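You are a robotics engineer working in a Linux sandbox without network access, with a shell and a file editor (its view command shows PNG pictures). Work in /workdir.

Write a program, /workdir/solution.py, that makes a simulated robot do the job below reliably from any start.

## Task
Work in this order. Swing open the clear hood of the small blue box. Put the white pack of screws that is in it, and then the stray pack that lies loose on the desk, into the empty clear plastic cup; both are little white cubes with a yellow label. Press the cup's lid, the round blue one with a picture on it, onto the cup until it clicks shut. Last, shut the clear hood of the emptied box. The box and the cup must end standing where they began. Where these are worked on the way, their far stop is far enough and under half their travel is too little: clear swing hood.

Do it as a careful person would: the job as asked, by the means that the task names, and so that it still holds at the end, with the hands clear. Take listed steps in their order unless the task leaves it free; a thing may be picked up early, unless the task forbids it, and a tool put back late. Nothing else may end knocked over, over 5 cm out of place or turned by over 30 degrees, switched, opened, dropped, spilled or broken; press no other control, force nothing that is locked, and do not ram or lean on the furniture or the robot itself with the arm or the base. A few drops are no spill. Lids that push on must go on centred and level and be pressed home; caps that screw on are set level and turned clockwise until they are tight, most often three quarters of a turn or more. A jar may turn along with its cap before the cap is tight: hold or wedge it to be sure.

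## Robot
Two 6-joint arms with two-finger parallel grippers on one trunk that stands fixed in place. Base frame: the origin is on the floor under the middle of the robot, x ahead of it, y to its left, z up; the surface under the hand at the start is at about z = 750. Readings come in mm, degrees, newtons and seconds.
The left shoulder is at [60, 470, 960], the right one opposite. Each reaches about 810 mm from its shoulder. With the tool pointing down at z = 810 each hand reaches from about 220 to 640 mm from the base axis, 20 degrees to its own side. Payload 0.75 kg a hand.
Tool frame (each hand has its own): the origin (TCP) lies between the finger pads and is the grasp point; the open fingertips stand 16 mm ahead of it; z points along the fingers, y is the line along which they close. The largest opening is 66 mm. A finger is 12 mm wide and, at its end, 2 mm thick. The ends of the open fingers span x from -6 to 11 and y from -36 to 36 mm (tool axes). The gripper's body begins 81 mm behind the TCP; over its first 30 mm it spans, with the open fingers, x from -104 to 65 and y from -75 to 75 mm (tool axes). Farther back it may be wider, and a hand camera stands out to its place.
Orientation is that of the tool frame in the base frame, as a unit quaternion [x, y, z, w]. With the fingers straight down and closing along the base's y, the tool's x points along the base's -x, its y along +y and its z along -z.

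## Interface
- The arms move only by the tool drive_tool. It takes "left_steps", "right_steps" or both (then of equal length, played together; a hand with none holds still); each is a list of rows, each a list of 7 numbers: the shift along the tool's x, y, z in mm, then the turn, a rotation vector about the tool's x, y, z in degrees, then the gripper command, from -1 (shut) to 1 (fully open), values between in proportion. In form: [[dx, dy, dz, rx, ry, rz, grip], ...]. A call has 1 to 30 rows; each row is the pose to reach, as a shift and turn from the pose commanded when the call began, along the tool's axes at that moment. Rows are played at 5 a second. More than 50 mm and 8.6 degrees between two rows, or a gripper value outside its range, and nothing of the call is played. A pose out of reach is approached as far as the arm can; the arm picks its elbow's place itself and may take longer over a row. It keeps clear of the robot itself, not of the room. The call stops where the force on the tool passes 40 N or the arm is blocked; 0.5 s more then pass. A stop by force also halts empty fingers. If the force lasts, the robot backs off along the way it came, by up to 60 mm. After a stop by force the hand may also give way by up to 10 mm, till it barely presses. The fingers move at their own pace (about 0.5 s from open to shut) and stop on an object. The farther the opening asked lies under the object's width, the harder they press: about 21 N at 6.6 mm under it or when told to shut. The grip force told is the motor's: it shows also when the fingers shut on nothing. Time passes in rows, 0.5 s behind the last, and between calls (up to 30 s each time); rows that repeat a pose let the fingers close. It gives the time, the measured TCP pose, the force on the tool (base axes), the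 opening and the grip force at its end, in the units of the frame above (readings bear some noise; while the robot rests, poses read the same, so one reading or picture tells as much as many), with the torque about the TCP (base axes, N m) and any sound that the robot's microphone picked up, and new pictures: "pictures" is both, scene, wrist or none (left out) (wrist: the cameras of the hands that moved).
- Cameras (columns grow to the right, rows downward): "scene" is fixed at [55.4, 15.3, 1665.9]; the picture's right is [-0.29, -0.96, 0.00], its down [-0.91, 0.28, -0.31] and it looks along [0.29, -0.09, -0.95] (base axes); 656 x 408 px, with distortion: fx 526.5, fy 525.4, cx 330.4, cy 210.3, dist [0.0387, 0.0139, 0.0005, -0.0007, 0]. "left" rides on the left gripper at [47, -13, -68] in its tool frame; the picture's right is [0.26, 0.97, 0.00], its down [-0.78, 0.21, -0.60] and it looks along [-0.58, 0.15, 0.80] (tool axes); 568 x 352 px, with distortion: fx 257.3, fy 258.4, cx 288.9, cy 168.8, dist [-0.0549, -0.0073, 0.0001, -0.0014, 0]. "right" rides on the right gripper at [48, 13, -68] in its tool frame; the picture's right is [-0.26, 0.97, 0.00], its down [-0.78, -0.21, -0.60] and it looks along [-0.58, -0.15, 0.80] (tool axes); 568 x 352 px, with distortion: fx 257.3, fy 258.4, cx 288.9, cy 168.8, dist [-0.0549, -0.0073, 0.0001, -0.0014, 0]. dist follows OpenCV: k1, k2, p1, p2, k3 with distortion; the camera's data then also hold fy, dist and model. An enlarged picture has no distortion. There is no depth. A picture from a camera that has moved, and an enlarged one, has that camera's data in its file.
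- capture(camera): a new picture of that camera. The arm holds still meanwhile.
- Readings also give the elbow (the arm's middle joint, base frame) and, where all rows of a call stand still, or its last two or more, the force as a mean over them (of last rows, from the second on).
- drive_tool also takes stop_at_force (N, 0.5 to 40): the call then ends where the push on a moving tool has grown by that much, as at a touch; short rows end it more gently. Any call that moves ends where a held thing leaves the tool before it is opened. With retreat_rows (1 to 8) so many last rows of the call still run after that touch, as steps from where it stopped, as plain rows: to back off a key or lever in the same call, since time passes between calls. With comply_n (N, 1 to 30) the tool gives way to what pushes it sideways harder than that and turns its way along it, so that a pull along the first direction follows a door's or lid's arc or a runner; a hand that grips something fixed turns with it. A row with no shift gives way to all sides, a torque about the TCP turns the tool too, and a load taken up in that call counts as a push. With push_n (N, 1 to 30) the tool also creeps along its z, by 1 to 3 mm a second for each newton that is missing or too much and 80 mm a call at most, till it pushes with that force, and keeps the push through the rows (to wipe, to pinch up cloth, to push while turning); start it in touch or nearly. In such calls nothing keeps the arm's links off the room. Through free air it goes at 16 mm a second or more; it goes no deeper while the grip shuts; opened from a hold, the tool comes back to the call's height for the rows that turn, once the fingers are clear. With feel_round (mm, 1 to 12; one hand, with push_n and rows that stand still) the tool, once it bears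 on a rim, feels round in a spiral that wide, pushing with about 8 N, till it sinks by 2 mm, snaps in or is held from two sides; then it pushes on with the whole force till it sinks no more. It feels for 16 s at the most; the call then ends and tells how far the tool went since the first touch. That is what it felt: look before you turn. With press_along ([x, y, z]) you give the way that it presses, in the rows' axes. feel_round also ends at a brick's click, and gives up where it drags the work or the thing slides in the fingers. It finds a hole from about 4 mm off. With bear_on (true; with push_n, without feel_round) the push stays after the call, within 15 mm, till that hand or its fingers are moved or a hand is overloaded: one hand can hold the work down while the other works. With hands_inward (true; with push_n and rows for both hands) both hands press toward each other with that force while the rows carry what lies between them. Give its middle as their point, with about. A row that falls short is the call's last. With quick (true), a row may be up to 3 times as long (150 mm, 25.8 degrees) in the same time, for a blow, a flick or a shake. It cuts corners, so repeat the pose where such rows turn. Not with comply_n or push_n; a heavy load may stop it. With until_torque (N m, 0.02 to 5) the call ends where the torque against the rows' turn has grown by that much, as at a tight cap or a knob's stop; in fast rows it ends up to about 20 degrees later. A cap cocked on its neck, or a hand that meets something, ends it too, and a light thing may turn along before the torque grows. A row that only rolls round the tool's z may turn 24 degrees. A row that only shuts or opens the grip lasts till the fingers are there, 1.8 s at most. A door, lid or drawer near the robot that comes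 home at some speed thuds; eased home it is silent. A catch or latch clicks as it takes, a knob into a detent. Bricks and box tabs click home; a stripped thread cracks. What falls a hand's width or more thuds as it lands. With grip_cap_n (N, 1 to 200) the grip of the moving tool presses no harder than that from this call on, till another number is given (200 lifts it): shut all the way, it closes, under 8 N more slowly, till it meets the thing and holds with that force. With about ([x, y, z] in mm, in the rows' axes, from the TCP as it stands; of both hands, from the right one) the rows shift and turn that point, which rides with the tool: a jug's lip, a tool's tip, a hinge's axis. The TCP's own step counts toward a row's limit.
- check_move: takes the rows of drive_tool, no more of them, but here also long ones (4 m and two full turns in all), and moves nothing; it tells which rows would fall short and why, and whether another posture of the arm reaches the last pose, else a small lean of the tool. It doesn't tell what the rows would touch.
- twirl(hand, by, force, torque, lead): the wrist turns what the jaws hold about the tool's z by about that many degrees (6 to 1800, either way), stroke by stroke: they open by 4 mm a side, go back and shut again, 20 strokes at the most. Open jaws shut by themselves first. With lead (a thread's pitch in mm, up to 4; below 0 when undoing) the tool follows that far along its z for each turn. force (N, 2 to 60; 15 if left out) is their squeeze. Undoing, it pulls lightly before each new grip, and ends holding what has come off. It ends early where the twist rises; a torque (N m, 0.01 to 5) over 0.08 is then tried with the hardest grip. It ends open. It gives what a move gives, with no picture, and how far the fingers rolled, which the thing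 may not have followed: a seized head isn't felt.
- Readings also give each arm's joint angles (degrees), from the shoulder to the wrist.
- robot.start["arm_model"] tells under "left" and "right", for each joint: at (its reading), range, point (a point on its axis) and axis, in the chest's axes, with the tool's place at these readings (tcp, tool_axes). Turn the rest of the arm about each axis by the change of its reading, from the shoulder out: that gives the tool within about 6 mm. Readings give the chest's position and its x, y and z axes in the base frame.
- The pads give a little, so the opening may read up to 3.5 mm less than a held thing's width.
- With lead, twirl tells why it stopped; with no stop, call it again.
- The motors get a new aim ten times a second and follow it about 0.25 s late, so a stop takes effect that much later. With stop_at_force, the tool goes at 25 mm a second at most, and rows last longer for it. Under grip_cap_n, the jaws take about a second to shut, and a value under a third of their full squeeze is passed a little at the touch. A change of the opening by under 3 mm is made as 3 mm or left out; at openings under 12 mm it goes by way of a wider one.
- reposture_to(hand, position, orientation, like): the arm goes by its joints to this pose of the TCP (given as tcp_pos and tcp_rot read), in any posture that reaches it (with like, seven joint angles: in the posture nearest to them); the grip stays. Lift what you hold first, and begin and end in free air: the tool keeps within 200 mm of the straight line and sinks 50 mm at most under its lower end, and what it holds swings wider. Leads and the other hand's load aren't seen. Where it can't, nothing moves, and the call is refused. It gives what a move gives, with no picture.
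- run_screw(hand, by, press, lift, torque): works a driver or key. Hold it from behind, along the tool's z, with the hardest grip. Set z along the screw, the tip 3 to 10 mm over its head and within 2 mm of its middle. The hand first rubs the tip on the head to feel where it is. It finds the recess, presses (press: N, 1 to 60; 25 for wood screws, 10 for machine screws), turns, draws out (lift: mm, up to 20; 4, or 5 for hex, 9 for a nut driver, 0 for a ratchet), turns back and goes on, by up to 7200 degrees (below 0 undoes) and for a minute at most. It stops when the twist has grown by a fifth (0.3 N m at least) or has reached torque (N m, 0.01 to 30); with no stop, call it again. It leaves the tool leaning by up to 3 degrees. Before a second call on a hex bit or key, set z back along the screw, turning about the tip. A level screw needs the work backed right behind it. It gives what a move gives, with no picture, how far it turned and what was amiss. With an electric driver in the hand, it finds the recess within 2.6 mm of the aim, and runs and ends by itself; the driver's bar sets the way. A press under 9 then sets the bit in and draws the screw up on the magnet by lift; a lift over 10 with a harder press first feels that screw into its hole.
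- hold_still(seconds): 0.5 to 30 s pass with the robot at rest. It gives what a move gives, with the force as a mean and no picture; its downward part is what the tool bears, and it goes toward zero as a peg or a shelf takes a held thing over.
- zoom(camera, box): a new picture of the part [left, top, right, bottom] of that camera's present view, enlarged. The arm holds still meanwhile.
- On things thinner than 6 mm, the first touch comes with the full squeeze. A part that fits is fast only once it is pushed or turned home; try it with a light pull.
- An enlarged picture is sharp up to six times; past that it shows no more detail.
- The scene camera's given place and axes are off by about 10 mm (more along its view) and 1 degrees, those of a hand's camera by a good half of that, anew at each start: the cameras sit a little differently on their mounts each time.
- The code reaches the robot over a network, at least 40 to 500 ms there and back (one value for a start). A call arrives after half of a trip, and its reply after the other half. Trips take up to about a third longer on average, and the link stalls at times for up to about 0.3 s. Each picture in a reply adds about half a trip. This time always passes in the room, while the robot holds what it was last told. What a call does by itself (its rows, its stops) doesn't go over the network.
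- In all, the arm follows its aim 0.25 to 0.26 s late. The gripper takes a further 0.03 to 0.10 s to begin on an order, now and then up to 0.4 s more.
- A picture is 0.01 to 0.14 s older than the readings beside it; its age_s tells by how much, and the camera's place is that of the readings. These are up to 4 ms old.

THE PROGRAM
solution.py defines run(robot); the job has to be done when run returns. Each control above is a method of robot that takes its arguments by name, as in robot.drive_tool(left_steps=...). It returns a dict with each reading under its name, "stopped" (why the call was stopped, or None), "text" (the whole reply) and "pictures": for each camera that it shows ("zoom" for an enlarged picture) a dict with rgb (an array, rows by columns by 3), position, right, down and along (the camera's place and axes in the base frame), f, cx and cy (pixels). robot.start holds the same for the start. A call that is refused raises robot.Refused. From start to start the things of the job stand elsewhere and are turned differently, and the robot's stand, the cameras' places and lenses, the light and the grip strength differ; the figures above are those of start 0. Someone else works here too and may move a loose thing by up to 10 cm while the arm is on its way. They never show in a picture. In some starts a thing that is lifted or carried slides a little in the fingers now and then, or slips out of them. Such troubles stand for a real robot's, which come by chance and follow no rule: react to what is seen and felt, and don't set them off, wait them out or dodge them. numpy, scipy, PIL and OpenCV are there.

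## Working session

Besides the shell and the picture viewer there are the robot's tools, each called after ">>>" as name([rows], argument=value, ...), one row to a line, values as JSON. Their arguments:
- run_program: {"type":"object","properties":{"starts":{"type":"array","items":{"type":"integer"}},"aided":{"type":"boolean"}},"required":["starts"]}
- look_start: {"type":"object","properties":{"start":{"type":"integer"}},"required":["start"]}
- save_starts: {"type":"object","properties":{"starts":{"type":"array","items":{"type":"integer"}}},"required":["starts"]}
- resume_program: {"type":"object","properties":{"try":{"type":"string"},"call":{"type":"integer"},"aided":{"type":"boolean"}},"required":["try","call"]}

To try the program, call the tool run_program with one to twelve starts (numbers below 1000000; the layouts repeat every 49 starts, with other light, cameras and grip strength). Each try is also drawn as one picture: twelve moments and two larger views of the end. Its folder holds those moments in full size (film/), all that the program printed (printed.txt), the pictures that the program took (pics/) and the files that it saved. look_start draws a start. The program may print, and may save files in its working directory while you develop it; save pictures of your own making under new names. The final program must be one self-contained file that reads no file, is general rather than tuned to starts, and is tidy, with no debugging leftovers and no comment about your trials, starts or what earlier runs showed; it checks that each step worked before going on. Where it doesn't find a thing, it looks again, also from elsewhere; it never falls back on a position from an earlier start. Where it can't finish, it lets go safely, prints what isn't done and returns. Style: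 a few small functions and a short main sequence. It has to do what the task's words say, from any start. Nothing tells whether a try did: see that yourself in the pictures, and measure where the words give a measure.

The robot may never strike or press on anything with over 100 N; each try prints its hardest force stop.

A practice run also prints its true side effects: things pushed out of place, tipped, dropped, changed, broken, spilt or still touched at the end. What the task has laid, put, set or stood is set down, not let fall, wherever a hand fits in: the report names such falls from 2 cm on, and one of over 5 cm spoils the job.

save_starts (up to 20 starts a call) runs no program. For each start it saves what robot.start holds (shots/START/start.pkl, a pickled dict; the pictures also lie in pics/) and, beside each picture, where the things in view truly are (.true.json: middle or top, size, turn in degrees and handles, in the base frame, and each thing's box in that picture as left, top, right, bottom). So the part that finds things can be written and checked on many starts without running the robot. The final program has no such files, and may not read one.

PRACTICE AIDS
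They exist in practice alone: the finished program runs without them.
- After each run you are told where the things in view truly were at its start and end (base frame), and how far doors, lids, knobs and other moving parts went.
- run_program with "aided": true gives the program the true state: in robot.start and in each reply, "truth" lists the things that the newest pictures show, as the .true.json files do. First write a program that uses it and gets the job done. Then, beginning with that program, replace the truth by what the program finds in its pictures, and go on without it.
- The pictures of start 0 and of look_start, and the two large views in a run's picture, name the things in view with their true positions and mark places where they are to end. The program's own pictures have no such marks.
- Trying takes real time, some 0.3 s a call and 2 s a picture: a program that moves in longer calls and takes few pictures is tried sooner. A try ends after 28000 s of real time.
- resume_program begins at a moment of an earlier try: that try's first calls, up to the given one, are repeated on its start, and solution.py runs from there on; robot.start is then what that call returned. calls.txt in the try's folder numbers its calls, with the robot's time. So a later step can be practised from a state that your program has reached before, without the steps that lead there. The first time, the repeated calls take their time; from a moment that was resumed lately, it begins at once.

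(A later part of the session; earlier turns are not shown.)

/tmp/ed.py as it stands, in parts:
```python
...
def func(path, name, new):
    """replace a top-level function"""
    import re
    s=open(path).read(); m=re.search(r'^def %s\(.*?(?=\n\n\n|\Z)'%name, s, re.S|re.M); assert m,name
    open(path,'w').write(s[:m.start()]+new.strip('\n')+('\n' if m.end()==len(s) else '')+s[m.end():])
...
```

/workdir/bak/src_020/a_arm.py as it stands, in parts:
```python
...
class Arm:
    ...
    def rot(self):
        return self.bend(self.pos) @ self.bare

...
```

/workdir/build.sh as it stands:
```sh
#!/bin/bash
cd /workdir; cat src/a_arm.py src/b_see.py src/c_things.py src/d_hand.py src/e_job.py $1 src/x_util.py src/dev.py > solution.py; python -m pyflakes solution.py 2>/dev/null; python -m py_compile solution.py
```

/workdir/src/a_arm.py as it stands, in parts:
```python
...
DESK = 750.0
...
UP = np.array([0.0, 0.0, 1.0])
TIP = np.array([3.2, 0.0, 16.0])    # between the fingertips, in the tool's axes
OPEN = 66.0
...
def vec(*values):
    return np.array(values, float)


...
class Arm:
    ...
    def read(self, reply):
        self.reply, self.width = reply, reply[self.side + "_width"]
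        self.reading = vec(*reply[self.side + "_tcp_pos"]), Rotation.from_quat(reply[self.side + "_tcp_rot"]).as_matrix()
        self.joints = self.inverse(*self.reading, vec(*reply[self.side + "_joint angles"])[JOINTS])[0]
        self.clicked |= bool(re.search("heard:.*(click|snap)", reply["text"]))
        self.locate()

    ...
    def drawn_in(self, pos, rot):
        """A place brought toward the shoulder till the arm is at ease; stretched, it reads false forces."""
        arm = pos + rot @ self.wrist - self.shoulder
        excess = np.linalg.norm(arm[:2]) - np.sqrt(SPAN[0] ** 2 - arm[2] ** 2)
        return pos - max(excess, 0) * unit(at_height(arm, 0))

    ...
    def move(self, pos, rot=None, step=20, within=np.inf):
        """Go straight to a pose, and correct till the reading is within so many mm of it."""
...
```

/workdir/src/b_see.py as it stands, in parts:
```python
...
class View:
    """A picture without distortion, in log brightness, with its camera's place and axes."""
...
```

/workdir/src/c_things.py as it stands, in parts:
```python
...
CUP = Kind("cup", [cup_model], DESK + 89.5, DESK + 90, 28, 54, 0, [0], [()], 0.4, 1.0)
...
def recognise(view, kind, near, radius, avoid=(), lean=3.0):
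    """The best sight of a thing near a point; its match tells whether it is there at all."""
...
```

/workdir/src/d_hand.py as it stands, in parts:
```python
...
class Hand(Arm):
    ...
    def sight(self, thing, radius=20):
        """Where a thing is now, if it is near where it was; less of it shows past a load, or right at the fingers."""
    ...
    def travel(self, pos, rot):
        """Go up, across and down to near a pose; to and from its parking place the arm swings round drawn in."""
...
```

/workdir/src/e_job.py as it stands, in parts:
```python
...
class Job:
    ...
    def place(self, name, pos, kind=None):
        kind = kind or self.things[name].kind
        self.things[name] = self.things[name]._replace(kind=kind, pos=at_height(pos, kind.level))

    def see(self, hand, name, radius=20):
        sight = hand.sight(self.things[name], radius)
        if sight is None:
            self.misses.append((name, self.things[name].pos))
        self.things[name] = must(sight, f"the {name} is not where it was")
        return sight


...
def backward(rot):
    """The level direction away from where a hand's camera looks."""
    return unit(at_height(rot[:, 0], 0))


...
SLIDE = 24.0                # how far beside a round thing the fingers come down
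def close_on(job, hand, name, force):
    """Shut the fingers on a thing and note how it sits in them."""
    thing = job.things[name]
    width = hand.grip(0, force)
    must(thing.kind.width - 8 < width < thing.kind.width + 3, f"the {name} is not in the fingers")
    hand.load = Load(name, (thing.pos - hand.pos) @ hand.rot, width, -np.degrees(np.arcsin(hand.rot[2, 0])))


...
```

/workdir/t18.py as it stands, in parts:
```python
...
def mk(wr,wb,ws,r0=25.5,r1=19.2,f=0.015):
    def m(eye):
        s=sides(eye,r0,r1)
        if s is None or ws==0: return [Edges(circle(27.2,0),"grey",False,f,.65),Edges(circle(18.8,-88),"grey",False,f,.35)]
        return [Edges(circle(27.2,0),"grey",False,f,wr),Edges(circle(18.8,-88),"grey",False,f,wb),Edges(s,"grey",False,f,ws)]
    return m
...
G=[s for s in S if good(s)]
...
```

```bash
cd /workdir; cat src/e_job.py; cat src/x_util.py src/dev.py; cat t18.py
```

```text
# ---------------------------------------------------------------- finding things and ways to them

class Job:
    """The two hands, what each thing may look like, where it was last seen, and where it has to end."""

    def __init__(self, robot):
        self.robot, self.things, self.homes, self.misses, self.troubles = robot, {}, {}, [], 0
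        self.wanted = {"box": [BOX], "lid": [LID, FALLEN], "cup": [CUP], "stray": [PACK]}
        self.first_views = None     # the scene as it was at the start
        self.untouched = True       # the box's pack has not been reached for yet
        self.left, self.right = Hand(robot, "left"), Hand(robot, "right")

    def use(self, hand):
        (self.right if hand is self.left else self.left).park()
        return hand

    def others(self, *names):
        return [thing for name, thing in self.things.items() if name not in names]

    def place(self, name, pos, kind=None):
        kind = kind or self.things[name].kind
        self.things[name] = self.things[name]._replace(kind=kind, pos=at_height(pos, kind.level))

    def see(self, hand, name, radius=20):
        sight = hand.sight(self.things[name], radius)
        if sight is None:
            self.misses.append((name, self.things[name].pos))
        self.things[name] = must(sight, f"the {name} is not where it was")
        return sight


def scene_views(job, centres):
    overview = View(job.robot.capture(camera="scene")["pictures"]["scene"])
    return [View(job.robot.zoom(camera="scene", box=overview.window(centre, 160))["pictures"]["zoom"])
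            for centre in centres]


def overlook(job, point):
    """Bring the nearer hand to where its camera has a point well in view."""
    hand = job.use(job.left if point[1] >= 0 else job.right)
    rot = attitude(hand.bearing(point))
    hand.travel(at_height(point, CRUISE + 80) + 150 * backward(rot), rot)
    return hand


def hand_views(job, centres):
    return [overlook(job, centre).look(centre, 160) for centre in centres]


def search(job, viewer):
    """The best sight of each wanted thing on the whole desk, or None if one of them does not show."""
    centres = [vec(x, y, DESK + 50) for y in (200, 0, -200, -400) for x in (290, 490)]
    views, found = viewer(job, centres), {}
    job.first_views = job.first_views or views
    for name, kinds in job.wanted.items():
        if name in found:
            continue
        avoid, shown = [sight for other, sight in found.items() if (name, other) != ("pack", "box")], views
        if PALE in kinds and viewer is scene_views:     # much of the clutter has a pack's bare outline
            shown = [view.changes(first, job.others()) for view, first in zip(views, job.first_views)]
        elif PALE in kinds:
            kinds = [PACK]
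        sights = [recognise(view, kind, centre, 145, avoid, 0.7 if viewer is scene_views else 3)
                  for view, centre in zip(shown, centres) for kind in kinds]

        def merit(sight):
            missed = sum(apart(sight.pos, pos) < 45 for missing, pos in job.misses if missing == name)
            return sight.match * 0.8 ** missed - min(apart(sight.pos, job.things.get(name, sight).pos), 100) / 800

        sight = max(sights, key=merit)
        log('survey', name, sight.kind.level, sight.pos, np.array(sorted(s.match for s in sights)[-6:]) * 100, TRUTH(job.robot, sight)) #DBG
        if sight.match < sight.kind.least:
            print(f"The {name} does not show.")
            return None
        if sight.kind is LID and "stand" in job.things and apart(sight.pos, job.things["cup"].pos) < 40:
            name, sight = "cup", sight._replace(kind=SEALED)        # the lid lies on the cup and hides it
        found[name] = sight._replace(pos=at_height(sight.pos, sight.kind.level), rot=turn([0, 0, heading(sight.rot[:, 0])]))
    return found


def survey(job, viewer):
    """Find the things, if need be with the hands' cameras, and set their places right by a close look at the box."""
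    found = must(search(job, viewer) or viewer is scene_views and search(job, hand_views), "a thing is not to be seen")
    before = job.things
    job.things = {name: thing for name, thing in before.items() if name not in job.wanted} | found
    if "stray" in found:
        job.wanted["stray"] = [PALE, TIPPED]
    shift = view_box(job).pos - found.pop("box").pos
    for name, sight in found.items():
        job.place(name, sight.pos + shift)
    if "pack" in found:     # the packs look alike; they are told apart by the one that has stayed put
        twins = job.things["pack"], job.things["stray"]
        job.things["pack"], job.things["stray"] = min(twins, twins[::-1], key=lambda pair: min(
            apart(pair[0].pos, before["pack"].pos), apart(pair[1].pos, before["stray"].pos)))
    job.see(overlook(job, job.things["cup"].pos), "cup", 60)


def backward(rot):
    """The level direction away from where a hand's camera looks."""
    return unit(at_height(rot[:, 0], 0))


def choose(hand, places, rots, things, opening, slide=0):
    """The first attitude in which the hand reaches each place of its fingertips and keeps clear of the things.

    It comes down wide open, and may have to slide up to the places from so far back.
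    """
    narrow, wide = hull(opening) + TIP, hull(OPEN) + TIP
    for margin, span, rot in product((16, 7), SPAN, rots):
        tcps = [place - rot @ TIP for place in places]
        overs = [hand.drawn_in(over, rot) for tcp in tcps for over in (tcp - 38 * rot[:, 2], at_height(tcp, CRUISE))]
        bodies = [tcp + back * backward(rot) + narrow @ rot.T for tcp in tcps for back in {0, slide}]
        bodies += [over + wide @ rot.T for over in overs]
        if all(clearance(body, things) > margin for body in bodies) and all(
                hand.reaches(tcp, rot, span + 1) for tcp in tcps + overs):
            return rot
    return None


def attitudes(hand, point, pitches, yaws=range(0, 360, 15)):
    """Attitudes in the order of liking: upright first, and facing away from the shoulder."""
    bearing = hand.bearing(point)
    pairs = [((yaw - bearing + 180) % 360 - 180, pitch) for yaw in yaws for pitch in pitches]
    pairs.sort(key=lambda pair: abs(pair[0]) + 10 * abs(pair[1]))
    return [attitude(bearing + yaw, pitch) for yaw, pitch in pairs if abs(yaw) <= 95]


def home_in(job, hand, name, rot, gaps):
    """Come down on a thing along the fingers, looking at it from each of these distances."""
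    thing = job.things[name]
    hand.travel(thing.pos - gaps[0] * rot[:, 2], rot)
    thing = job.see(hand, name, 55)
    for gap in gaps[1:]:
        hand.move(hand.drawn_in(thing.pos - gap * rot[:, 2], rot), rot)
        thing = job.see(hand, name)
    return thing


def on_box(box, x, z, y=0):
    """A point measured from the middle of the hood's axis."""
    return box.pos + box.rot @ [x, y, HINGE + z]


def free_spots(job, name, near, room):
    """Places on the desk before the box with this much room round them, the near and roomy ones first.

    After trouble the order is stirred, so that a bad choice is not repeated.
    """
    corner = at_height(job.things["box"].pos, DESK)
    spots = [corner + [x, y, 0] for x in range(-170, -49, 20) for y in range(-400, 1, 20)]
    rated = [(spot, clearance(spot, job.others(name))) for spot in spots]
    rated.sort(key=lambda pair: apart(pair[0], near) - 3 * min(pair[1], 85) + np.random.uniform(0, 30 * job.troubles))
    return [spot for spot, free in rated if free > room]


# ---------------------------------------------------------------- taking and setting down

SLIDE = 24.0                # how far beside a round thing the fingers come down


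def close_on(job, hand, name, force):
    """Shut the fingers on a thing and note how it sits in them."""
    thing = job.things[name]
    width = hand.grip(0, force)
    must(thing.kind.width - 8 < width < thing.kind.width + 3, f"the {name} is not in the fingers")
    hand.load = Load(name, (thing.pos - hand.pos) @ hand.rot, width, -np.degrees(np.arcsin(hand.rot[2, 0])))


def release(job, hand):
    """Open the fingers and lift them, off a round thing sideways first; it is taken to stand where it was held."""
    name, offset = hand.load[:2]
    job.place(name, hand.pos + hand.rot @ offset)
    hand.load = None
    hand.grip(min(hand.width + 16, OPEN))
    if not job.things[name].kind.square:
        hand.move(hand.pos + SLIDE * backward(hand.rot), step=5)
    hand.move(hand.pos + 40 * UP, step=8)
    hand.opening = OPEN


def way_to(job, hand, name, pitches, thing=None):
    """The attitude in which to take a thing, or one that would lie so; a pack is taken by two of its sides."""
    thing = thing or job.things[name]
    yaws = heading(thing.rot[:, 0]) + np.arange(0, 360, 90 if thing.kind.square else 15)
    tips = at_height(thing.pos, max(thing.kind.top - 11, DESK + 2))
    return choose(hand, [tips], attitudes(hand, tips, pitches, yaws), job.others(name),
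                  min(thing.kind.width + 18, OPEN), 0 if thing.kind.square else SLIDE)


def spot_for(job, hand, kind):
    """A spot for what the hand holds where the right hand can take it from above: its pose there, and the hand's attitude."""
    name, pitch = hand.load.name, hand.load.pitch
    for lean, spot in product((0, 15), free_spots(job, name, hand.pos, 55)):
        rot = choose(hand, [spot + 10 * UP], attitudes(hand, spot, [min(pitch, 50)]), job.others(name), OPEN)
        if rot is not None:
            thing = Sight(kind, at_height(spot, kind.level), turn([0, 0, heading(rot[:, 1])]), (), 1)
            if way_to(job, job.right, name, [lean], thing) is not None:
                return thing, rot
    raise Trouble(f"there is no room for the {name}")


def set_down(job, hand):
    name, offset = hand.load[:2]
    kind = job.things[name].kind
    thing, rot = spot_for(job, hand, PACK if kind is BOXED else FALLEN if name == "lid" else kind)
    place = thing.pos + 2 * UP - rot @ offset
    hand.travel(place + 25 * UP, rot)
    hand.move(place, rot, 6)
    must(hand.pos[2] < place[2] + 8, f"something lies under the {name}")
    job.things[name] = thing
    release(job, hand)


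def pinch(job, hand, name, rot, depth, force):
    """Take a round thing by its rim; the fingers come down beside it and slide in level."""
    hand.opening = OPEN
    thing = home_in(job, hand, name, rot, (110, 55))
    aside, depth = SLIDE * backward(rot), min(depth, thing.pos[2] - DESK - 2)
    hand.move(thing.pos + aside + 8 * UP - rot @ TIP, rot)
    hand.move(thing.pos + aside - depth * UP - rot @ TIP, rot, 6, within=1.5)
    thing = job.see(hand, name, 10)
    hand.move(thing.pos - depth * UP - rot @ TIP, rot, 5)
    close_on(job, hand, name, force)
    return thing


# ---------------------------------------------------------------- the hood

ASTRIDE = 60.0              # the fingers' opening on the hood, so that opening them fully frees it
# The hand's leans in a twist; the arch's shape lets it open best when upright and shut best when leant back.
OPENING, SHUTTING = np.linspace(24, 8, 6), np.linspace(18, 45, 10)


def arch(angle):
    return outline(np.insert(ARCH, 1, 0, 1), 240)[:, 0] @ turn([0, angle, 0]).T


def stance(job, least):
    """How the left hand gets at the hood, one finger before it and one behind, leaning back by least or more.

    Gives a function to the tool's pose from the fingertips' place and their lean.
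    """
    box = job.things["box"]
    for pitch in range(0, 21, 2):
        def pose(x, z, lean, pitch=pitch):
            rot = box.rot @ turn([0, -lean, 0]) @ attitude(-90, pitch)
            return on_box(box, x, z) - rot @ TIP, rot

        if job.left.reaches(*pose(0, 22, least), SPAN[0] + 0.7 * pitch):
            break
    return pose


def before_box(job, thing, margin):
    """Would the left hand meet this thing while it works the hood, or reaches into the full box?"""
    box = job.things["box"]
    poses = [stance(job, SHUTTING[0])(-13, 13, SHUTTING[-1])]
    if in_box(job, "pack"):
        poses.append((on_box(box, -24, -14), box.rot @ attitude(0, 57)))
    return min(clearance(pos + (hull(OPEN) + TIP) @ rot.T, [thing]) for pos, rot in poses) < margin


def view_box(job):
    """Look at the box from the side, where the hood's angle shows."""
    hand = job.use(job.left)
    hand.opening = OPEN
    fresh = apart(hand.pos, job.things["box"].pos) > 100
    for offset in ([-62, 0, 180], [-20, 0, 122])[not fresh:]:
        rot = job.things["box"].rot @ turn([0, -25, 0]) @ attitude(-90)
        hand.travel(on_box(job.things["box"], 0, -15) - rot @ offset, rot)
        box = job.see(hand, "box", 75 if fresh else 30)
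    return box


def twist_hood(job, leans, pushes):
    """Set the fingers astride the hood, slide the box home, and turn the hood past its catch, bearing down ever harder."""
    hand, box, place = job.left, job.things["box"], stance(job, min(leans))
    points = arch(box.extra[0] + leans[0])
    level = max(z for z in np.arange(0, 35, 0.5) if np.ptp(points[points[:, 2] > z, 0]) > ASTRIDE)
    chord = points[points[:, 2] > level, 0]

    def pose(lean, gap=0, shift=0):
        x, _, z = turn([0, -lean, 0]) @ [(chord.min() + chord.max()) / 2, 0, level + gap]
        pos, rot = place(x, z, lean)
        return pos + shift, rot

    hand.opening = ASTRIDE
    hand.move(*pose(leans[0], 55))
    hand.move(*pose(leans[0], 5), 8)
    hand.follow([pose(leans[0])] * 2, 10)
    log('touch', leans[0], hand.pos - pose(leans[0])[0], hand.width, vec(*hand.reply['left_contact_force'])) #DBG
    must(abs(hand.pos[2] - pose(leans[0])[0][2]) < 8, "the hood is not between the fingers")
    way = job.homes.setdefault("box", box.pos) - box.pos
    hand.follow([pose(leans[0], 0, part * way) for part in easing(np.linalg.norm(way) / 4)], 13)
    job.place("box", box.pos + way)
    with suppress(Trouble):     # a catch that gives can stop the arm; the next look tells what came of it
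        for lean, push in zip(leans, np.minimum(pushes[0] + 2.5 * np.arange(len(leans)), pushes[1])):
            hand.follow([pose(lean, 0, way)], push)
            log('twist', lean, push, hand.pos - pose(lean, 0, way)[0], hand.width, vec(*hand.reply['left_contact_force']), STATE(job.robot)[:1]) #DBG
            if hand.clicked and leans is SHUTTING:
                break
            if hand.width > OPEN - 3:
                hand.opening = ASTRIDE - 3
    hand.follow([(hand.pos, hand.rot)] * 2, 0)      # fingers that open under load would wedge on the hood
    log('eased', hand.width, STATE(job.robot)[:1]) #DBG
    hand.grip(OPEN)
    log('freed', hand.width, STATE(job.robot)[:1]) #DBG
    hand.move(hand.pos - 50 * hand.rot[:, 2], step=8)


def roll_hood(job, first, last):
    """Take the loose hood along with the shut fingertips, from one angle off the upright to another."""
    hand, place = job.left, stance(job, 18)
    points = arch(job.things["box"].extra[0])
    radius = np.interp(first, np.degrees(np.arctan2(points[:, 0], points[:, 2])), np.linalg.norm(points, axis=1))
< truncated lines 318-409 >
...'s front with the left hand, and set it on the desk for the right one."""
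    if job.things["box"].extra[0] < HOOD_TRAVEL - 7:
        open_hood(job)
    bring_cup(job)
    hand, box = job.use(job.left), job.things["box"]
    if apart(job.things.get(name, box).pos, box.pos) < 40:
        draw_out(job, hand, name)
    else:
        take_pack(job, hand, name, box.rot @ attitude(0, 30))
    set_down(job, hand)


def take_pack(job, hand, name, rot):
    job.use(hand)
    hand.opening = OPEN
    pack = home_in(job, hand, name, rot, (160, 90, 45))
    rot = turn([0, 0, (heading(pack.rot[:, 0]) - heading(rot[:, 1]) + 45) % 90 - 45]) @ rot
    grasp = at_height(pack.pos, pack.kind.top - 11) - rot @ TIP
    hand.opening = 44
    hand.move(grasp - 20 * rot[:, 2], rot, within=1.5)
    hand.move(grasp, rot, 6)
    close_on(job, hand, name, 16)
    hand.move(grasp - 45 * rot[:, 2] + 5 * UP, rot, 8)


def move_pack(job, name):
    """Fetch a pack from where it lies awkwardly to a free spot."""
    for hand in (job.right, job.left):
        rot = way_to(job, hand, name, ANY_PITCH)
        if rot is not None:
            take_pack(job, hand, name, rot)
            return set_down(job, hand)


def shows_in_cup(job, hand, name):
    """Does a look into the cup bear out that this pack lies in it? The second pack covers the first."""
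    cup = job.things["cup"] = hand.sight(job.things["cup"], 35) or job.things["cup"]
    view = hand.look(cup.pos - 35 * UP, 45)
    first, second = (recognise(view, kind, cup.pos, 8, lean=8).match for kind in STACKED)
    log('incup', first, second, STATE(job.robot)) #DBG
    return max(first, second) > PALE.least and (name == "pack" or second > first - 0.05)


def lower_into_cup(job, hand, rot):
    """Let the held pack go inside the cup's mouth, as deep as the fingers fit."""
    cup = home_in(job, hand, "cup", rot, (105, 55))
    hand.move(cup.pos + 20 * UP - rot @ TIP, rot, within=1.5)
    hand.move(cup.pos - 4 * UP - rot @ TIP, rot, 6)
    hand.load = None
    hand.grip(hand.width + 7)
    hand.move(cup.pos + 30 * UP - rot @ TIP, rot, 8)


def put_in_cup(job, name):
    if in_box(job, name):
        unbox(job, name)
    bring_cup(job)
    hand = job.right
    if way_to(job, hand, name, ANY_PITCH[:3]) is None:
        move_pack(job, name)
    take_pack(job, hand, name, must(way_to(job, hand, name, ANY_PITCH[:3]), f"there is no way to the {name}"))
    rot = over_cup(job)
    with suppress(Slip):        # it may have fallen into the cup all the same
        lower_into_cup(job, hand, rot)
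    hand.opening = OPEN
    hand.travel(job.things["cup"].pos + 62 * UP + 35 * backward(rot), rot)
    must(shows_in_cup(job, hand, name), f"the {name} is not in the cup")
    del job.things[name], job.wanted[name]


# ---------------------------------------------------------------- the cup and its lid

def over_cup(job):
    return must(way_to(job, job.right, "cup", (0, 10)), "there is no way to the cup")


def way_for_cup(job, start, end):
    """The hand that can carry the cup low from one spot to another, and its attitude for that."""
    way, others = np.linspace(at_height(start, DESK), at_height(end, DESK), 13), job.others("cup")
    if clearance(way[2:-2], others) > job.things["cup"].kind.radius:
        for pitch, hand in product((0, 10, 20, 30), (job.right, job.left)):
            rot = choose(hand, way[::6] + 80 * UP, attitudes(hand, start, [pitch]), others, OPEN, SLIDE)
            if rot is not None:
                return end, hand, rot
    return None


def route_for_cup(job, spots):
    """The legs by which the cup gets to one of these spots: straight, or else with a stop between."""
    start = job.things["cup"].pos
    routes = [[spot] for spot in spots]
    routes += [[stop, spot] for spot in spots[:2] for stop in free_spots(job, "cup", (start + spot) / 2, 55)[:25]]
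    legs = ([way_for_cup(job, *ends) for ends in zip([start] + route, route)] for route in routes)
    return must(next(filter(all, legs), None), "there is no way for the cup")


def carry_cup(job, spot, hand, rot):
    cup = pinch(job, job.use(hand), "cup", rot, 10, 8)
    job.homes.setdefault("cup", cup.pos)
    start, place = hand.pos, hand.pos + at_height(spot - cup.pos, 0)
    hand.move(start + 15 * UP, rot, 5)
    hand.move(place + 15 * UP, rot, 10)
    hand.move(place, rot, 4)
    release(job, hand)
    must(apart(home_in(job, hand, "cup", rot, [55]).pos, spot) < 15, "the cup is not where it was set")


def suits_cup(job, spot, pitches, margin):
    """With the cup on this spot, could the hands get at it, at the box and at the stray pack?"""
    trial = copy(job)
    trial.things = dict(job.things)
    trial.place("cup", spot)
    if before_box(job, trial.things["cup"], margin) or way_to(trial, job.right, "cup", pitches) is None:
        return False
    return "stray" not in job.things or any(way_to(trial, hand, "stray", ANY_PITCH) is not None for hand in (job.right, job.left))


def bring_cup(job):
    """Stand the cup where it suits, with some play, unless it does so where it is."""
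    cup, play = job.things["cup"], (vec(6, 10, 0), vec(-8, -4, 0), vec(5, -8, 0))
    if not suits_cup(job, cup.pos, (0, 10), 14):
        spots = (spot for spot in free_spots(job, "cup", cup.pos, 65)
                 if all(suits_cup(job, spot + shift, [0], 20) for shift in play))
        for leg in route_for_cup(job, list(islice(spots, 6))):
            carry_cup(job, *leg)


def return_cup(job, early=False):
    """Stand the cup where it began; early, only if it leaves the way to the hood free there."""
    cup = job.things["cup"]
    home = job.homes.get("cup", cup.pos)
    if apart(home, cup.pos) > 10 and not (early and before_box(job, cup._replace(pos=home), 24)):
        for leg in route_for_cup(job, [home]):
            carry_cup(job, *leg)


def lay_lid(job):
    """Take the lid and lay it on the cup, centred and level."""
    bring_cup(job)
    hand = job.use(job.right)
    hand.clicked = False
    ways = ([way_to(job, hand, name, [pitch]) for name in ("lid", "cup")] for pitch in (0, 10, 20, 30))
    rot, above = must(next((way for way in ways if way[0] is not None and way[1] is not None), None), "there is no way for the lid")
    cup = home_in(job, hand, "cup", above, (90, 35))
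    lid = pinch(job, hand, "lid", rot, 9, 16)
    if lid.kind is LID:
        job.things["stand"] = lid._replace(kind=STAND)
    hand.move(hand.pos + 30 * UP, rot, 6)
    cup = cup._replace(pos=hand.recall(CUP))
    hand.travel(cup.pos + 45 * UP, above)
    middle = hand.pos + hand.rot @ hand.load.offset
    held = snap(hand.look(middle, 45), lid_model, middle, hand.rot @ rot.T, [3, 3, 3, 5, 5, .01], 12)
    log('held', (held.pos - hand.pos) @ hand.rot, hand.load.offset, turn_of(held.rot), held.match) #DBG
    must(held.match > LID.least, "the lid has shifted in the fingers")
    rot = turn(np.degrees(np.cross(above @ hand.rot.T @ held.rot[:, 2], UP))) @ above
    seat = at_height(cup.pos, SEALED.level + 1.5) - rot @ hand.rot.T @ (held.pos - hand.pos)
    hand.move(seat + 12 * UP, rot, 6, within=1)
    hand.move(seat, rot, 3)
    hand.follow([(seat, rot)] * 2, 7)
    log('probe', hand.pos - seat, vec(*hand.reply['right_contact_force'])) #DBG
    must(hand.pos[2] > seat[2] - 6, "the cup is not under the lid")
    hand.follow([(seat, rot)] * 2, 1)
    log('lid', hand.pos - seat, vec(*hand.reply['right_contact_force']), hand.width, STATE(job.robot)) #DBG
    release(job, hand)
    del job.things["lid"]
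    job.place("cup", cup.pos, SEALED)


def take_lid_off(job):
    """Take a lid that lies badly on the cup and set it on the desk."""
    hand, rot = job.use(job.right), over_cup(job)
    job.things["lid"] = job.things["cup"]
    job.place("cup", pinch(job, hand, "lid", rot, 9, 16).pos, CUP)
    hand.move(hand.pos + 30 * UP, rot, 6)
    set_down(job, hand)


def press_lid(job):
    """Press on the middle of the lid with the fingertips, harder and harder, till it clicks."""
    hand, rot = job.use(job.right), over_cup(job)
    touch = home_in(job, hand, "cup", rot, [50]).pos - rot @ TIP
    hand.opening = 30
    hand.move(touch + 15 * UP, rot, within=1.5)
    hand.move(touch + 3 * UP, rot, 4)
    for push in (4, 8, 12, 16, 19, 22, 25, 27, 29, 31):
        hand.follow([(touch, rot)] * 2, push)
        log('press', push, hand.pos - touch, vec(*hand.reply['right_contact_force']), STATE(job.robot)[-2:]) #DBG
        if hand.clicked:
            break
    hand.follow([(touch, rot)] * 2, 4)
    hand.move(touch + 40 * UP, rot, 8)
    hand.opening = OPEN


def shut_cup(job):
    hand = job.right
    if job.things["cup"].kind is SEALED and not hand.clicked:
        take_lid_off(job)
    if job.things["cup"].kind is CUP:
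        lay_lid(job)
        if not hand.clicked:
            press_lid(job)
    must(hand.clicked, "the lid does not click")
    job.wanted = {"box": [BOX], "cup": [SEALED]}
    home_in(job, hand, "cup", over_cup(job), [50])


# ---------------------------------------------------------------- the job

def let_go(job, hand):
    """Set down what a hand still holds, and take the hand away."""
    if hand.load and hand.load.name == "cup":
        hand.move(at_height(hand.pos, job.things["cup"].kind.level - (hand.rot @ hand.load.offset)[2]), step=4)
        release(job, hand)
    if not hand.load and hand.opening == 0 and hand.width > 2:
        hand.grip(min(hand.width + 10, OPEN))
    if hand.pos[2] < CRUISE - 30:
        with suppress(Trouble):
            hand.move(hand.pos - 60 * hand.rot[:, 2], step=8)
    if hand.load:
        set_down(job, hand)
    hand.opening = OPEN
    hand.park()


def attempt(job, step):
    """Do a step; after trouble clear the hands, find the things anew, by turns with other cameras, and try again."""
    job.troubles = 0
    for viewer in (None if job.things else scene_views, scene_views, scene_views, hand_views, scene_views, hand_views):
        try:
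            if viewer:
                let_go(job, job.left)
                let_go(job, job.right)
                survey(job, viewer)
            step(job)
            return True
        except (Trouble, job.robot.Refused) as trouble:
            print("Trouble:", trouble)
            job.troubles += 1
            log('TROUBLE', trouble, STATE(job.robot)) #DBG
    return False


def run(robot):
    job = Job(robot)
    steps = [("open the hood", open_hood),
             ("put the box's pack into the cup", lambda job: put_in_cup(job, "pack")),
             ("put the stray pack into the cup", lambda job: put_in_cup(job, "stray")),
             ("press the lid onto the cup", shut_cup),
             ("bring the cup back", lambda job: return_cup(job, early=True)),
             ("shut the hood", shut_hood),
             ("leave the cup where it began", return_cup)]
    while steps and attempt(job, steps[0][1]):
        steps.pop(0)
    for hand in (job.left, job.right):
        with suppress(Trouble, robot.Refused):
            let_go(job, hand)
    print("Not done: " + ", ".join(words for words, _ in steps) if steps else "Done.")


def _truth(robot):
    T = {}
    for n, k, r in _REC:
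        for t in r.get('truth') or []:
            nm = t['name']
            T.setdefault(nm, {})
        for nm in {t['name'] for t in r.get('truth') or []}:
            T[nm] = [t for t in r['truth'] if t['name'] == nm]
    return T
def TRUTH(robot, s):
    nm = {'pack': 'sealed pack of screws', 'cup': 'clear water cup', 'lid': 'blue cup lid', 'shut cup': 'blue cup lid', 'box': 'clear swing hood'}[s.kind.name]
    L = _truth(robot).get(nm)
    if not L: return ''
    t = min(L, key=lambda t: apart(t.get('pivot', t['centre']), s.pos))
    return 'TRUE err %s %s' % (np.round((s.pos - t.get('pivot', t['centre']))[:2], 1), t.get('now', ''))
def STATE(robot):
    if 'truth' not in robot.start: return ''
    r = _REC[-1][2]
    return [(t['name'].split()[-1], *((t['now'], t['pivot']) if 'now' in t else (t['centre'], t['tilt']))) for t in r.get('truth') or [] if any(w in t['name'] for w in ('hood', 'pack', 'cup')) and 'box' not in t['name']]
def LOOK(job, hand, p):
    hand.look(p, 60)
    log('LOOK', STATE(job.robot))


# ---- practice wrapper
import pickle as _pickle, io as _io, traceback as _tb, builtins as _bi
_run = run
_REC = []
_LOG = _io.StringIO()
def log(*a):
    with np.printoptions(precision=1, suppress=True, linewidth=200):
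        _bi.print('[%d]' % (len(_REC) - 1), *[round(float(x), 2) if isinstance(x, (float, np.floating)) else x for x in a], file=_LOG)
def _pack(r):
    r = dict(r)
    r['pictures'] = {c: {**p, 'rgb': cv2.imencode('.png', np.ascontiguousarray(p['rgb']), [cv2.IMWRITE_PNG_COMPRESSION, 1])[1]} for c, p in (r.get('pictures') or {}).items()}
    return r
class _Proxy:
    def __init__(s, robot):
        s._r = robot; s.start = robot.start; s.Refused = robot.Refused
        _REC.append(('start', {}, robot.start))
    def __getattr__(s, n):
        f = getattr(s._r, n)
        def g(**kw):
            r = f(**kw); _REC.append((n, kw, {**r, 'pictures': {c: dict(p) for c, p in (r.get('pictures') or {}).items()}}))
            if r.get('stopped'): log('STOPPED', r['stopped'])
            for l in r['text'].split('\n'):
                if 'sound' in l or 'heard' in l: log('SOUND', l)
            return r
        return g
def run(robot):
    try:
        _run(_Proxy(robot))
    except Exception:
        print(_tb.format_exc()[-700:])
    finally:
        _pickle.dump([(n, k, _pack(r)) for n, k, r in _REC], open('rec.pkl', 'wb'))
        open('log.txt', 'w').write(_LOG.getvalue())
from dv import *
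import pickle,sys
from multiprocessing import Pool
S=pickle.load(open('/tmp/cup.pkl','rb'))
def sides(eye,r0,r1,z0=-4,z1=-84):
    far=np.hypot(*eye[:2]); cone=r0+(r0-r1)*(eye[2]-z0)/(z0-z1)
    if far<1.05*cone: return None
    ang=[np.arctan2(eye[1],eye[0])+w*np.arccos(cone/far) for w in (1,-1)]
    return np.concatenate([outline([[r0*np.cos(a),r0*np.sin(a),z0],[r1*np.cos(a),r1*np.sin(a),z1]],15) for a in ang])
def mk(wr,wb,ws,r0=25.5,r1=19.2,f=0.015):
    def m(eye):
        s=sides(eye,r0,r1)
        if s is None or ws==0: return [Edges(circle(27.2,0),"grey",False,f,.65),Edges(circle(18.8,-88),"grey",False,f,.35)]
        return [Edges(circle(27.2,0),"grey",False,f,wr),Edges(circle(18.8,-88),"grey",False,f,wb),Edges(s,"grey",False,f,ws)]
    return m
def good(s):
    T=[t for t in s['truth'] or [] if t['name']=='clear water cup']
    return T and T[0]['tilt']<10 and apart(T[0]['centre'],s['near'])<28
G=[s for s in S if good(s)]
if __name__=='__main__':
    print(len(S),len(G),np.percentile([s['match'] for s in G],[0,2,5,10,25,50]))
    ims=[]
    W=sorted(G,key=lambda s:s['match'])
    for s in W[:40:5]+W[100:300:50]:
        v=View(s['pic']); M=mk(.5,.2,.3); g=recognise(v,CUP._replace(models=[M]),s['near'],10)
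        im=show(v,M,g,1,1); cv2.putText(im,'%.2f>%.2f'%(s['match'],g.match),(5,25),0,1,(0,255,255),2); ims.append(im)
    mont(ims,'v/a.png',4,420)
```

```bash
cd /workdir; sed -n 305,415p src/e_job.py; cat mkset.py; cat dv.py | head -60; cat ed.py
```

```text
                hand.opening = ASTRIDE - 3
    hand.follow([(hand.pos, hand.rot)] * 2, 0)      # fingers that open under load would wedge on the hood
    log('eased', hand.width, STATE(job.robot)[:1]) #DBG
    hand.grip(OPEN)
    log('freed', hand.width, STATE(job.robot)[:1]) #DBG
    hand.move(hand.pos - 50 * hand.rot[:, 2], step=8)


def roll_hood(job, first, last):
    """Take the loose hood along with the shut fingertips, from one angle off the upright to another."""
    hand, place = job.left, stance(job, 18)
    points = arch(job.things["box"].extra[0])
    radius = np.interp(first, np.degrees(np.arctan2(points[:, 0], points[:, 2])), np.linalg.norm(points, axis=1))

    def pose(angle, gap):
        x, _, z = turn([0, angle, 0]) @ UP * (radius + gap)
        return place(x, z, 25)

    hand.opening = 0
    hand.move(*pose(first, 35))
    hand.move(*pose(first, 4), 7)
    hand.follow([pose(angle, -5) for angle in np.r_[first, np.linspace(first, last, 15)]], 0)
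    log('roll', last, hand.pos - pose(last, 0)[0], vec(*hand.reply['left_contact_force']), STATE(job.robot)[:1]) #DBG
    hand.move(*pose(last, 8), 6)
    hand.move(at_height(hand.pos, DESK + 135))


def open_hood(job):
    bring_cup(job)
    pushes, at_stop = iter([(14, 22), (18, 26), (22, 28), (22, 30)]), False
    for _ in range(10):
        angle = view_box(job).extra[0]
        if at_stop and angle > HOOD_TRAVEL - 7:
            return
        at_stop = angle > HOOD_TRAVEL - 25
        if angle < 9:
            twist_hood(job, OPENING, must(next(pushes, None), "the hood's catch does not give"))
        else:
            roll_hood(job, 6, 6 + min(45, HOOD_TRAVEL + 10 - angle))
    raise Trouble("the hood does not open")


def shut_hood(job):
    if before_box(job, job.things["cup"], 10):
        bring_cup(job)
    pushes = iter([(17, 33), (23, 36), (23, 38)])
    for _ in range(10):
        angle = view_box(job).extra[0]
        job.left.clicked &= angle < 8
        if job.left.clicked and apart(job.things["box"].pos, job.homes["box"]) < 15:
            return
        if angle > 12:
            roll_hood(job, -8, -8 - min(45, angle + 3))
        else:
            twist_hood(job, SHUTTING, must(next(pushes, None), "the hood's catch does not take"))
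    raise Trouble("the hood does not shut")


# ---------------------------------------------------------------- the packs

ANY_PITCH = (0, 15, -15, 30, -30, 40, -40)


def in_box(job, name):
    """Is a pack in the box, or so close before it that it has to be taken from the front?"""
    if name not in job.things:
        return job.untouched
    x, y, _ = (job.things[name].pos - job.things["box"].pos) @ job.things["box"].rot
    return -75 < x < 35 and abs(y) < 35


def aim_at_label(hand, pack):
    """How far a pack is from where it was thought to be, by its label as the hand sees it on its way in."""
    view = hand.look(pack.pos - 10 * UP, 45)
    label = max((snap(view, label_model, pack.pos + pack.rot @ [0, y, z], pack.rot, [1.5, 6, 3, 2, 2, 2], 14)
                 for y, z in product((-10, -5, 0, 5, 10), (-4, 0, 4))), key=lambda sight: sight.match)
    log('label', label.pos - pack.pos, turn_of(label.rot @ pack.rot.T), label.match) #DBG
    return label.pos - pack.pos if label.match > 0.5 else np.zeros(3)


def draw_out(job, hand, name):
    """Reach in under the open hood, over the tray's rim, and draw the pack out."""
    box = home_in(job, hand, "box", job.things["box"].rot @ attitude(0, 30), (150, 105))
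    if job.things.setdefault(name, box).kind is not TIPPED:
        job.place(name, job.things[name].pos, BOXED)
    job.wanted[name], job.untouched = [PALE, TIPPED], False
    pack, box = job.see(hand, name, 25), box._replace(pos=hand.recall(BOX))
    x, y, _ = (pack.pos - box.pos) @ box.rot
    log('pack in box', x, y, heading(box.rot.T @ pack.rot[:, 0])) #DBG
    rot = box.rot @ attitude(0, 57)
    grasp = on_box(box, min(x - 2, -6), -23, y) - rot @ [0, 0, 16]
    hand.opening = 40
    hand.move(grasp - 75 * rot[:, 2], rot)
    hand.move(grasp - 35 * rot[:, 2], rot)
    shift = aim_at_label(hand, pack)
    grasp, job.things[name] = grasp + shift, pack._replace(pos=pack.pos + shift)
    hand.move(grasp - 27 * rot[:, 2], rot, 6, within=1.2)
    hand.move(grasp, rot, 6)
    close_on(job, hand, name, 16)
    hand.move(grasp - 60 * rot[:, 2] + 2 * UP, rot, 6)
    hand.move(hand.pos + 70 * UP, box.rot @ attitude(0, 45))


def unbox(job, name):
    """Take a pack from the box's front with the left hand, and set it on the desk for the right one."""
    if job.things["box"].extra[0] < HOOD_TRAVEL - 7:
        open_hood(job)
    bring_cup(job)
    hand, box = job.use(job.left), job.things["box"]
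    if apart(job.things.get(name, box).pos, box.pos) < 40:
        draw_out(job, hand, name)
"""collect recorded hand views of a kind: python mkset.py box out.pkl runs..."""
import sys,re,glob,pickle
from dv import *
exec(open('/workdir/src/d_hand.py').read())
kind,out=sys.argv[1:3]; S=[]
num=lambda s: np.array([float(x) for x in s.split()])
for d in sorted(sum((glob.glob(f'/workdir/runs/{p}*') for p in sys.argv[3:]),[])):
    if not os.path.exists(d+'/rec.pkl'): continue
    name=d.split('/')[-1]; R=rec(name); L=open(d+'/log.txt').read().split('\n')
    class Rb: start=R[0][2]
    arms={c:Arm(Rb,c) for c in ('left','right')}; M={}; side=None
    for j,l in enumerate(L):
        m=re.match(r'\[(\d+)\] (\w+) mount \d+ \[([^\]]*)\]',l)
        if m: M[m[2]]=num(m[3])
        m=re.match(r'\[(\d+)\] (\w+) sight ([a-z ]+) \[([^\]]*)\].* (\S+)$',l)
        if m:
            i,side=int(m[1]),m[2]
            if m[3]==kind:
                r=R[i][2]; a=arms[side]; a.read(r)
                v=in_tool(in_tool(View(r['pictures']['zoom']),*a.reading),M[side],np.eye(3)).moved(a.pos,a.rot)
                pic=dict(r['pictures']['zoom']); pic['position']=v.place; pic['right'],pic['down'],pic['along']=v.axes
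                S.append(dict(run=name,i=i,pic=pic,near=num(m[4]),match=float(m[5]),truth=r.get('truth')))
        m=re.search(r'-> .* off \[([^\]]*)\]',l)
        if m: arms[side].offsets=num(m[1])
pickle.dump(S,open(out,'wb')); print(len(S))
import sys,os,copy,time
from util import *
from mont import mont
def log(*a): pass
for f in ('a_arm','b_see','c_things'):
    if os.path.exists(f'/workdir/src/{f}.py'): exec(open(f'/workdir/src/{f}.py').read())
def tr(r,name): return [t for t in r['truth'] if t['name']==name]
def draw(pic,v,feats,scale=1.5,gain=1.4):
    im=np.clip((np.exp(v.light[...,::-1])-12)*gain,0,255).astype(np.uint8)
    im=cv2.resize(im,None,fx=scale,fy=scale,interpolation=cv2.INTER_CUBIC)
    for f in feats:
        P=f[1] if isinstance(f,tuple) else f
        for p in v.pixel(P.reshape(-1,2,3)).mean(1):
            if np.isfinite(p).all() and abs(p).max()<5000: cv2.circle(im,(int(round((p[0]+.5)*scale-.5)),int(round((p[1]+.5)*scale-.5))),1,(0,0,255),-1)
    return im
def show(v,model,s,scale=1.5,gain=1.2): 
    return draw(0,v,[e.pieces@s.rot.T+s.pos for e in model((v.place-s.pos)@s.rot,*s.extra)],scale,gain)
def toolview(r,c):
    v=View(r['pictures'][c]);t,R=pose(r,c); v.place=R.T@(v.place-t); v.axes=v.axes@R; return v
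def calib(R,c):
    P=[r for n,k,r in R if c in r['pictures'] and r[c+'_width']>65]
    pic=dict(P[0]['pictures'][c]); pic['rgb']=np.mean([r['pictures'][c]['rgb'] for r in P],0).astype(np.float32)
    t,o=pose(P[0],c); v=View(pic).moved(-o.T@t,o.T)
    S=[snap(v,finger_model,vec(x,y,z),np.eye(3),[6,6,6,.4,.4,.4],12) for x in (-8,0,8) for y in (-8,0,8) for z in (-7,7)]
    return max(S,key=lambda s:s.match)
def cview(r,c,m,key='zoom'):
    t,o=pose(r,c)
    return View(r['pictures'][key]).moved(-o.T@t,o.T).moved(-m.rot.T@m.pos,m.rot.T).moved(t,o)
def sub(path, old, new):
    s=open(path).read(); assert s.count(old)==1,(path,s.count(old),old[:60]); open(path,'w').write(s.replace(old,new))
def func(path, name, new):
    """replace a top-level function"""
    import re
    s=open(path).read(); m=re.search(r'^def %s\(.*?(?=\n\n\n|\Z)'%name, s, re.S|re.M); assert m,name
    open(path,'w').write(s[:m.start()]+new.strip('\n')+('\n' if m.end()==len(s) else '')+s[m.end():])
J='/workdir/src/e_job.py'; C='/workdir/src/c_things.py'; H='/workdir/src/d_hand.py'; A='/workdir/src/a_arm.py'; B='/workdir/src/b_see.py'
```

```bash
cd /workdir; cp -r src bak/src_039; cat > /tmp/e1.py <<'EOF'
exec(open('/workdir/ed.py').read())
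func(J,'home_in','''
def home_in(job, hand, name, rot, gaps):
    """Come down on a thing, looking at it from each of these distances; first from farther back, for a wider view."""
    thing = job.things[name]
    hand.travel(thing.pos - gaps[0] * rot[:, 2] + 0.4 * (gaps[0] - 50) * backward(rot), rot)
    thing = job.see(hand, name, 55)
    for gap in gaps[1:]:
        hand.move(hand.drawn_in(thing.pos - gap * rot[:, 2], rot), rot)
        thing = job.see(hand, name)
    return thing
''')
func(J,'pinch','''
def pinch(job, hand, name, rot, depth, force):
    """Take a round thing by its rim; the fingers come down beside it and slide in level.

    If it does not show from there, a second look from above has to bear out that it is still in its place.
    """
    hand.opening = OPEN
    aside, depth = SLIDE * backward(rot), min(depth, job.things[name].kind.level - DESK - 2)
    for gaps in ((110, 55), (55,)):
        thing = home_in(job, hand, name, rot, gaps)
        hand.move(thing.pos + aside + 8 * UP - rot @ TIP, rot)
        hand.move(thing.pos + aside - depth * UP - rot @ TIP, rot, 6, within=1.5)
        beside = hand.sight(thing, 10)
        if beside:
            thing = job.things[name] = beside
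            break
        if len(gaps) > 1:
            hand.move(hand.pos + 30 * UP, rot, 8)
    hand.move(thing.pos - depth * UP - rot @ TIP, rot, 5)
    close_on(job, hand, name, force)
    return thing
''')
EOF
python /tmp/e1.py; ./build.sh; cat > t19.py <<'EOF'
from t18 import *
Ms={'old':mk(.65,.35,0),'s532':mk(.5,.2,.3),'s622':mk(.6,.2,.2)}
def f(s):
    v=View(s['pic']); out=[]
    rng=np.random.default_rng(s['i'])
    a=rng.uniform(0,6.28); off=vec(np.cos(a),np.sin(a),0)*45
    for M in Ms.values():
        K=CUP._replace(models=[M])
        out.append((recognise(v,K,s['near'],10).match, recognise(v,K,s['near']+off,20).match))
    return out
if __name__=='__main__':
    with Pool(2) as p: R=np.array(p.map(f,G[::2]))
    for k,n in enumerate(Ms):
        print(n,np.percentile(R[:,k,0],[0,2,5,10,25,50]).round(2),np.percentile(R[:,k,1],[50,75,90,95,98,100]).round(2))
EOF
OMP_NUM_THREADS=1 timeout 550 python t19.py
```

```text
old [0.4  0.43 0.45 0.47 0.55 0.64] [0.14 0.19 0.24 0.26 0.31 0.37]
s532 [0.4  0.43 0.5  0.51 0.57 0.63] [0.14 0.18 0.22 0.25 0.3  0.4 ]
s622 [0.41 0.46 0.48 0.51 0.56 0.64] [0.14 0.18 0.22 0.25 0.26 0.36]
```

```bash
cd /workdir; cat simall.sh; timeout 560 ./simall.sh | grep '| .' | cut -c1-200
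```

```text
#!/bin/bash
cd /workdir; (python sim.py $(seq 0 2 48) > v/s0.txt 2>&1 & python sim.py 1 3 $(seq 7 2 47) > v/s1.txt 2>&1; wait); cat v/s0.txt v/s1.txt | sort -n | sed 's/rows [0-9]* //; s/Done\. //; s/l:pack\[[^]]*\] //; s/\. */ /g' | grep -vE '^[0-9]+ \| $' | cut -c1-200
3 | elbow 38 shut_cup/lay/lay_lid
6 | elbow 40 put/put_in_cup/take_pack
11 cup110r0 cup109r0late | elbow 42 put/put_in_cup/take_pack
22 cup102r10 cup102r10late | elbow 38 put/put_in_cup/take_pack
26 cup143l0 cup143l0late | elbow 39 return_cup/cc/carry_cup
31 cup168l10 cup168l10late | elbow 42 bring_cup/cc/carry_cup
33 cup57l0 cup57l0late | elbow 39 return_cup/cc/carry_cup; stray 4 release/grip/grip
36 cup68r0 r:stray[-170 -340 ] cup68r0late | elbow 37 cc/carry_cup/release
38 cup188l10 cup200r0 r:stray[-130 -240 ] cup200r0late cup187l20late | elbow 41 bring_cup/cc/carry_cup
39 cup74l0 cup74l0late | elbow 42 put/put_in_cup/take_pack
41 cup113l0 cup113l0late | lid 7 put/put_in_cup/take_pack
44 cup115r20 cup115r20late | elbow 38 put/put_in_cup/take_pack
46 cup39r0 l:stray[ -50 -200 ] cup38r0late | elbow 41 put_in_cup/move_pack/take_pack; lid 7 sd/set_down/travel; stray 7 sd/set_down/travel
```

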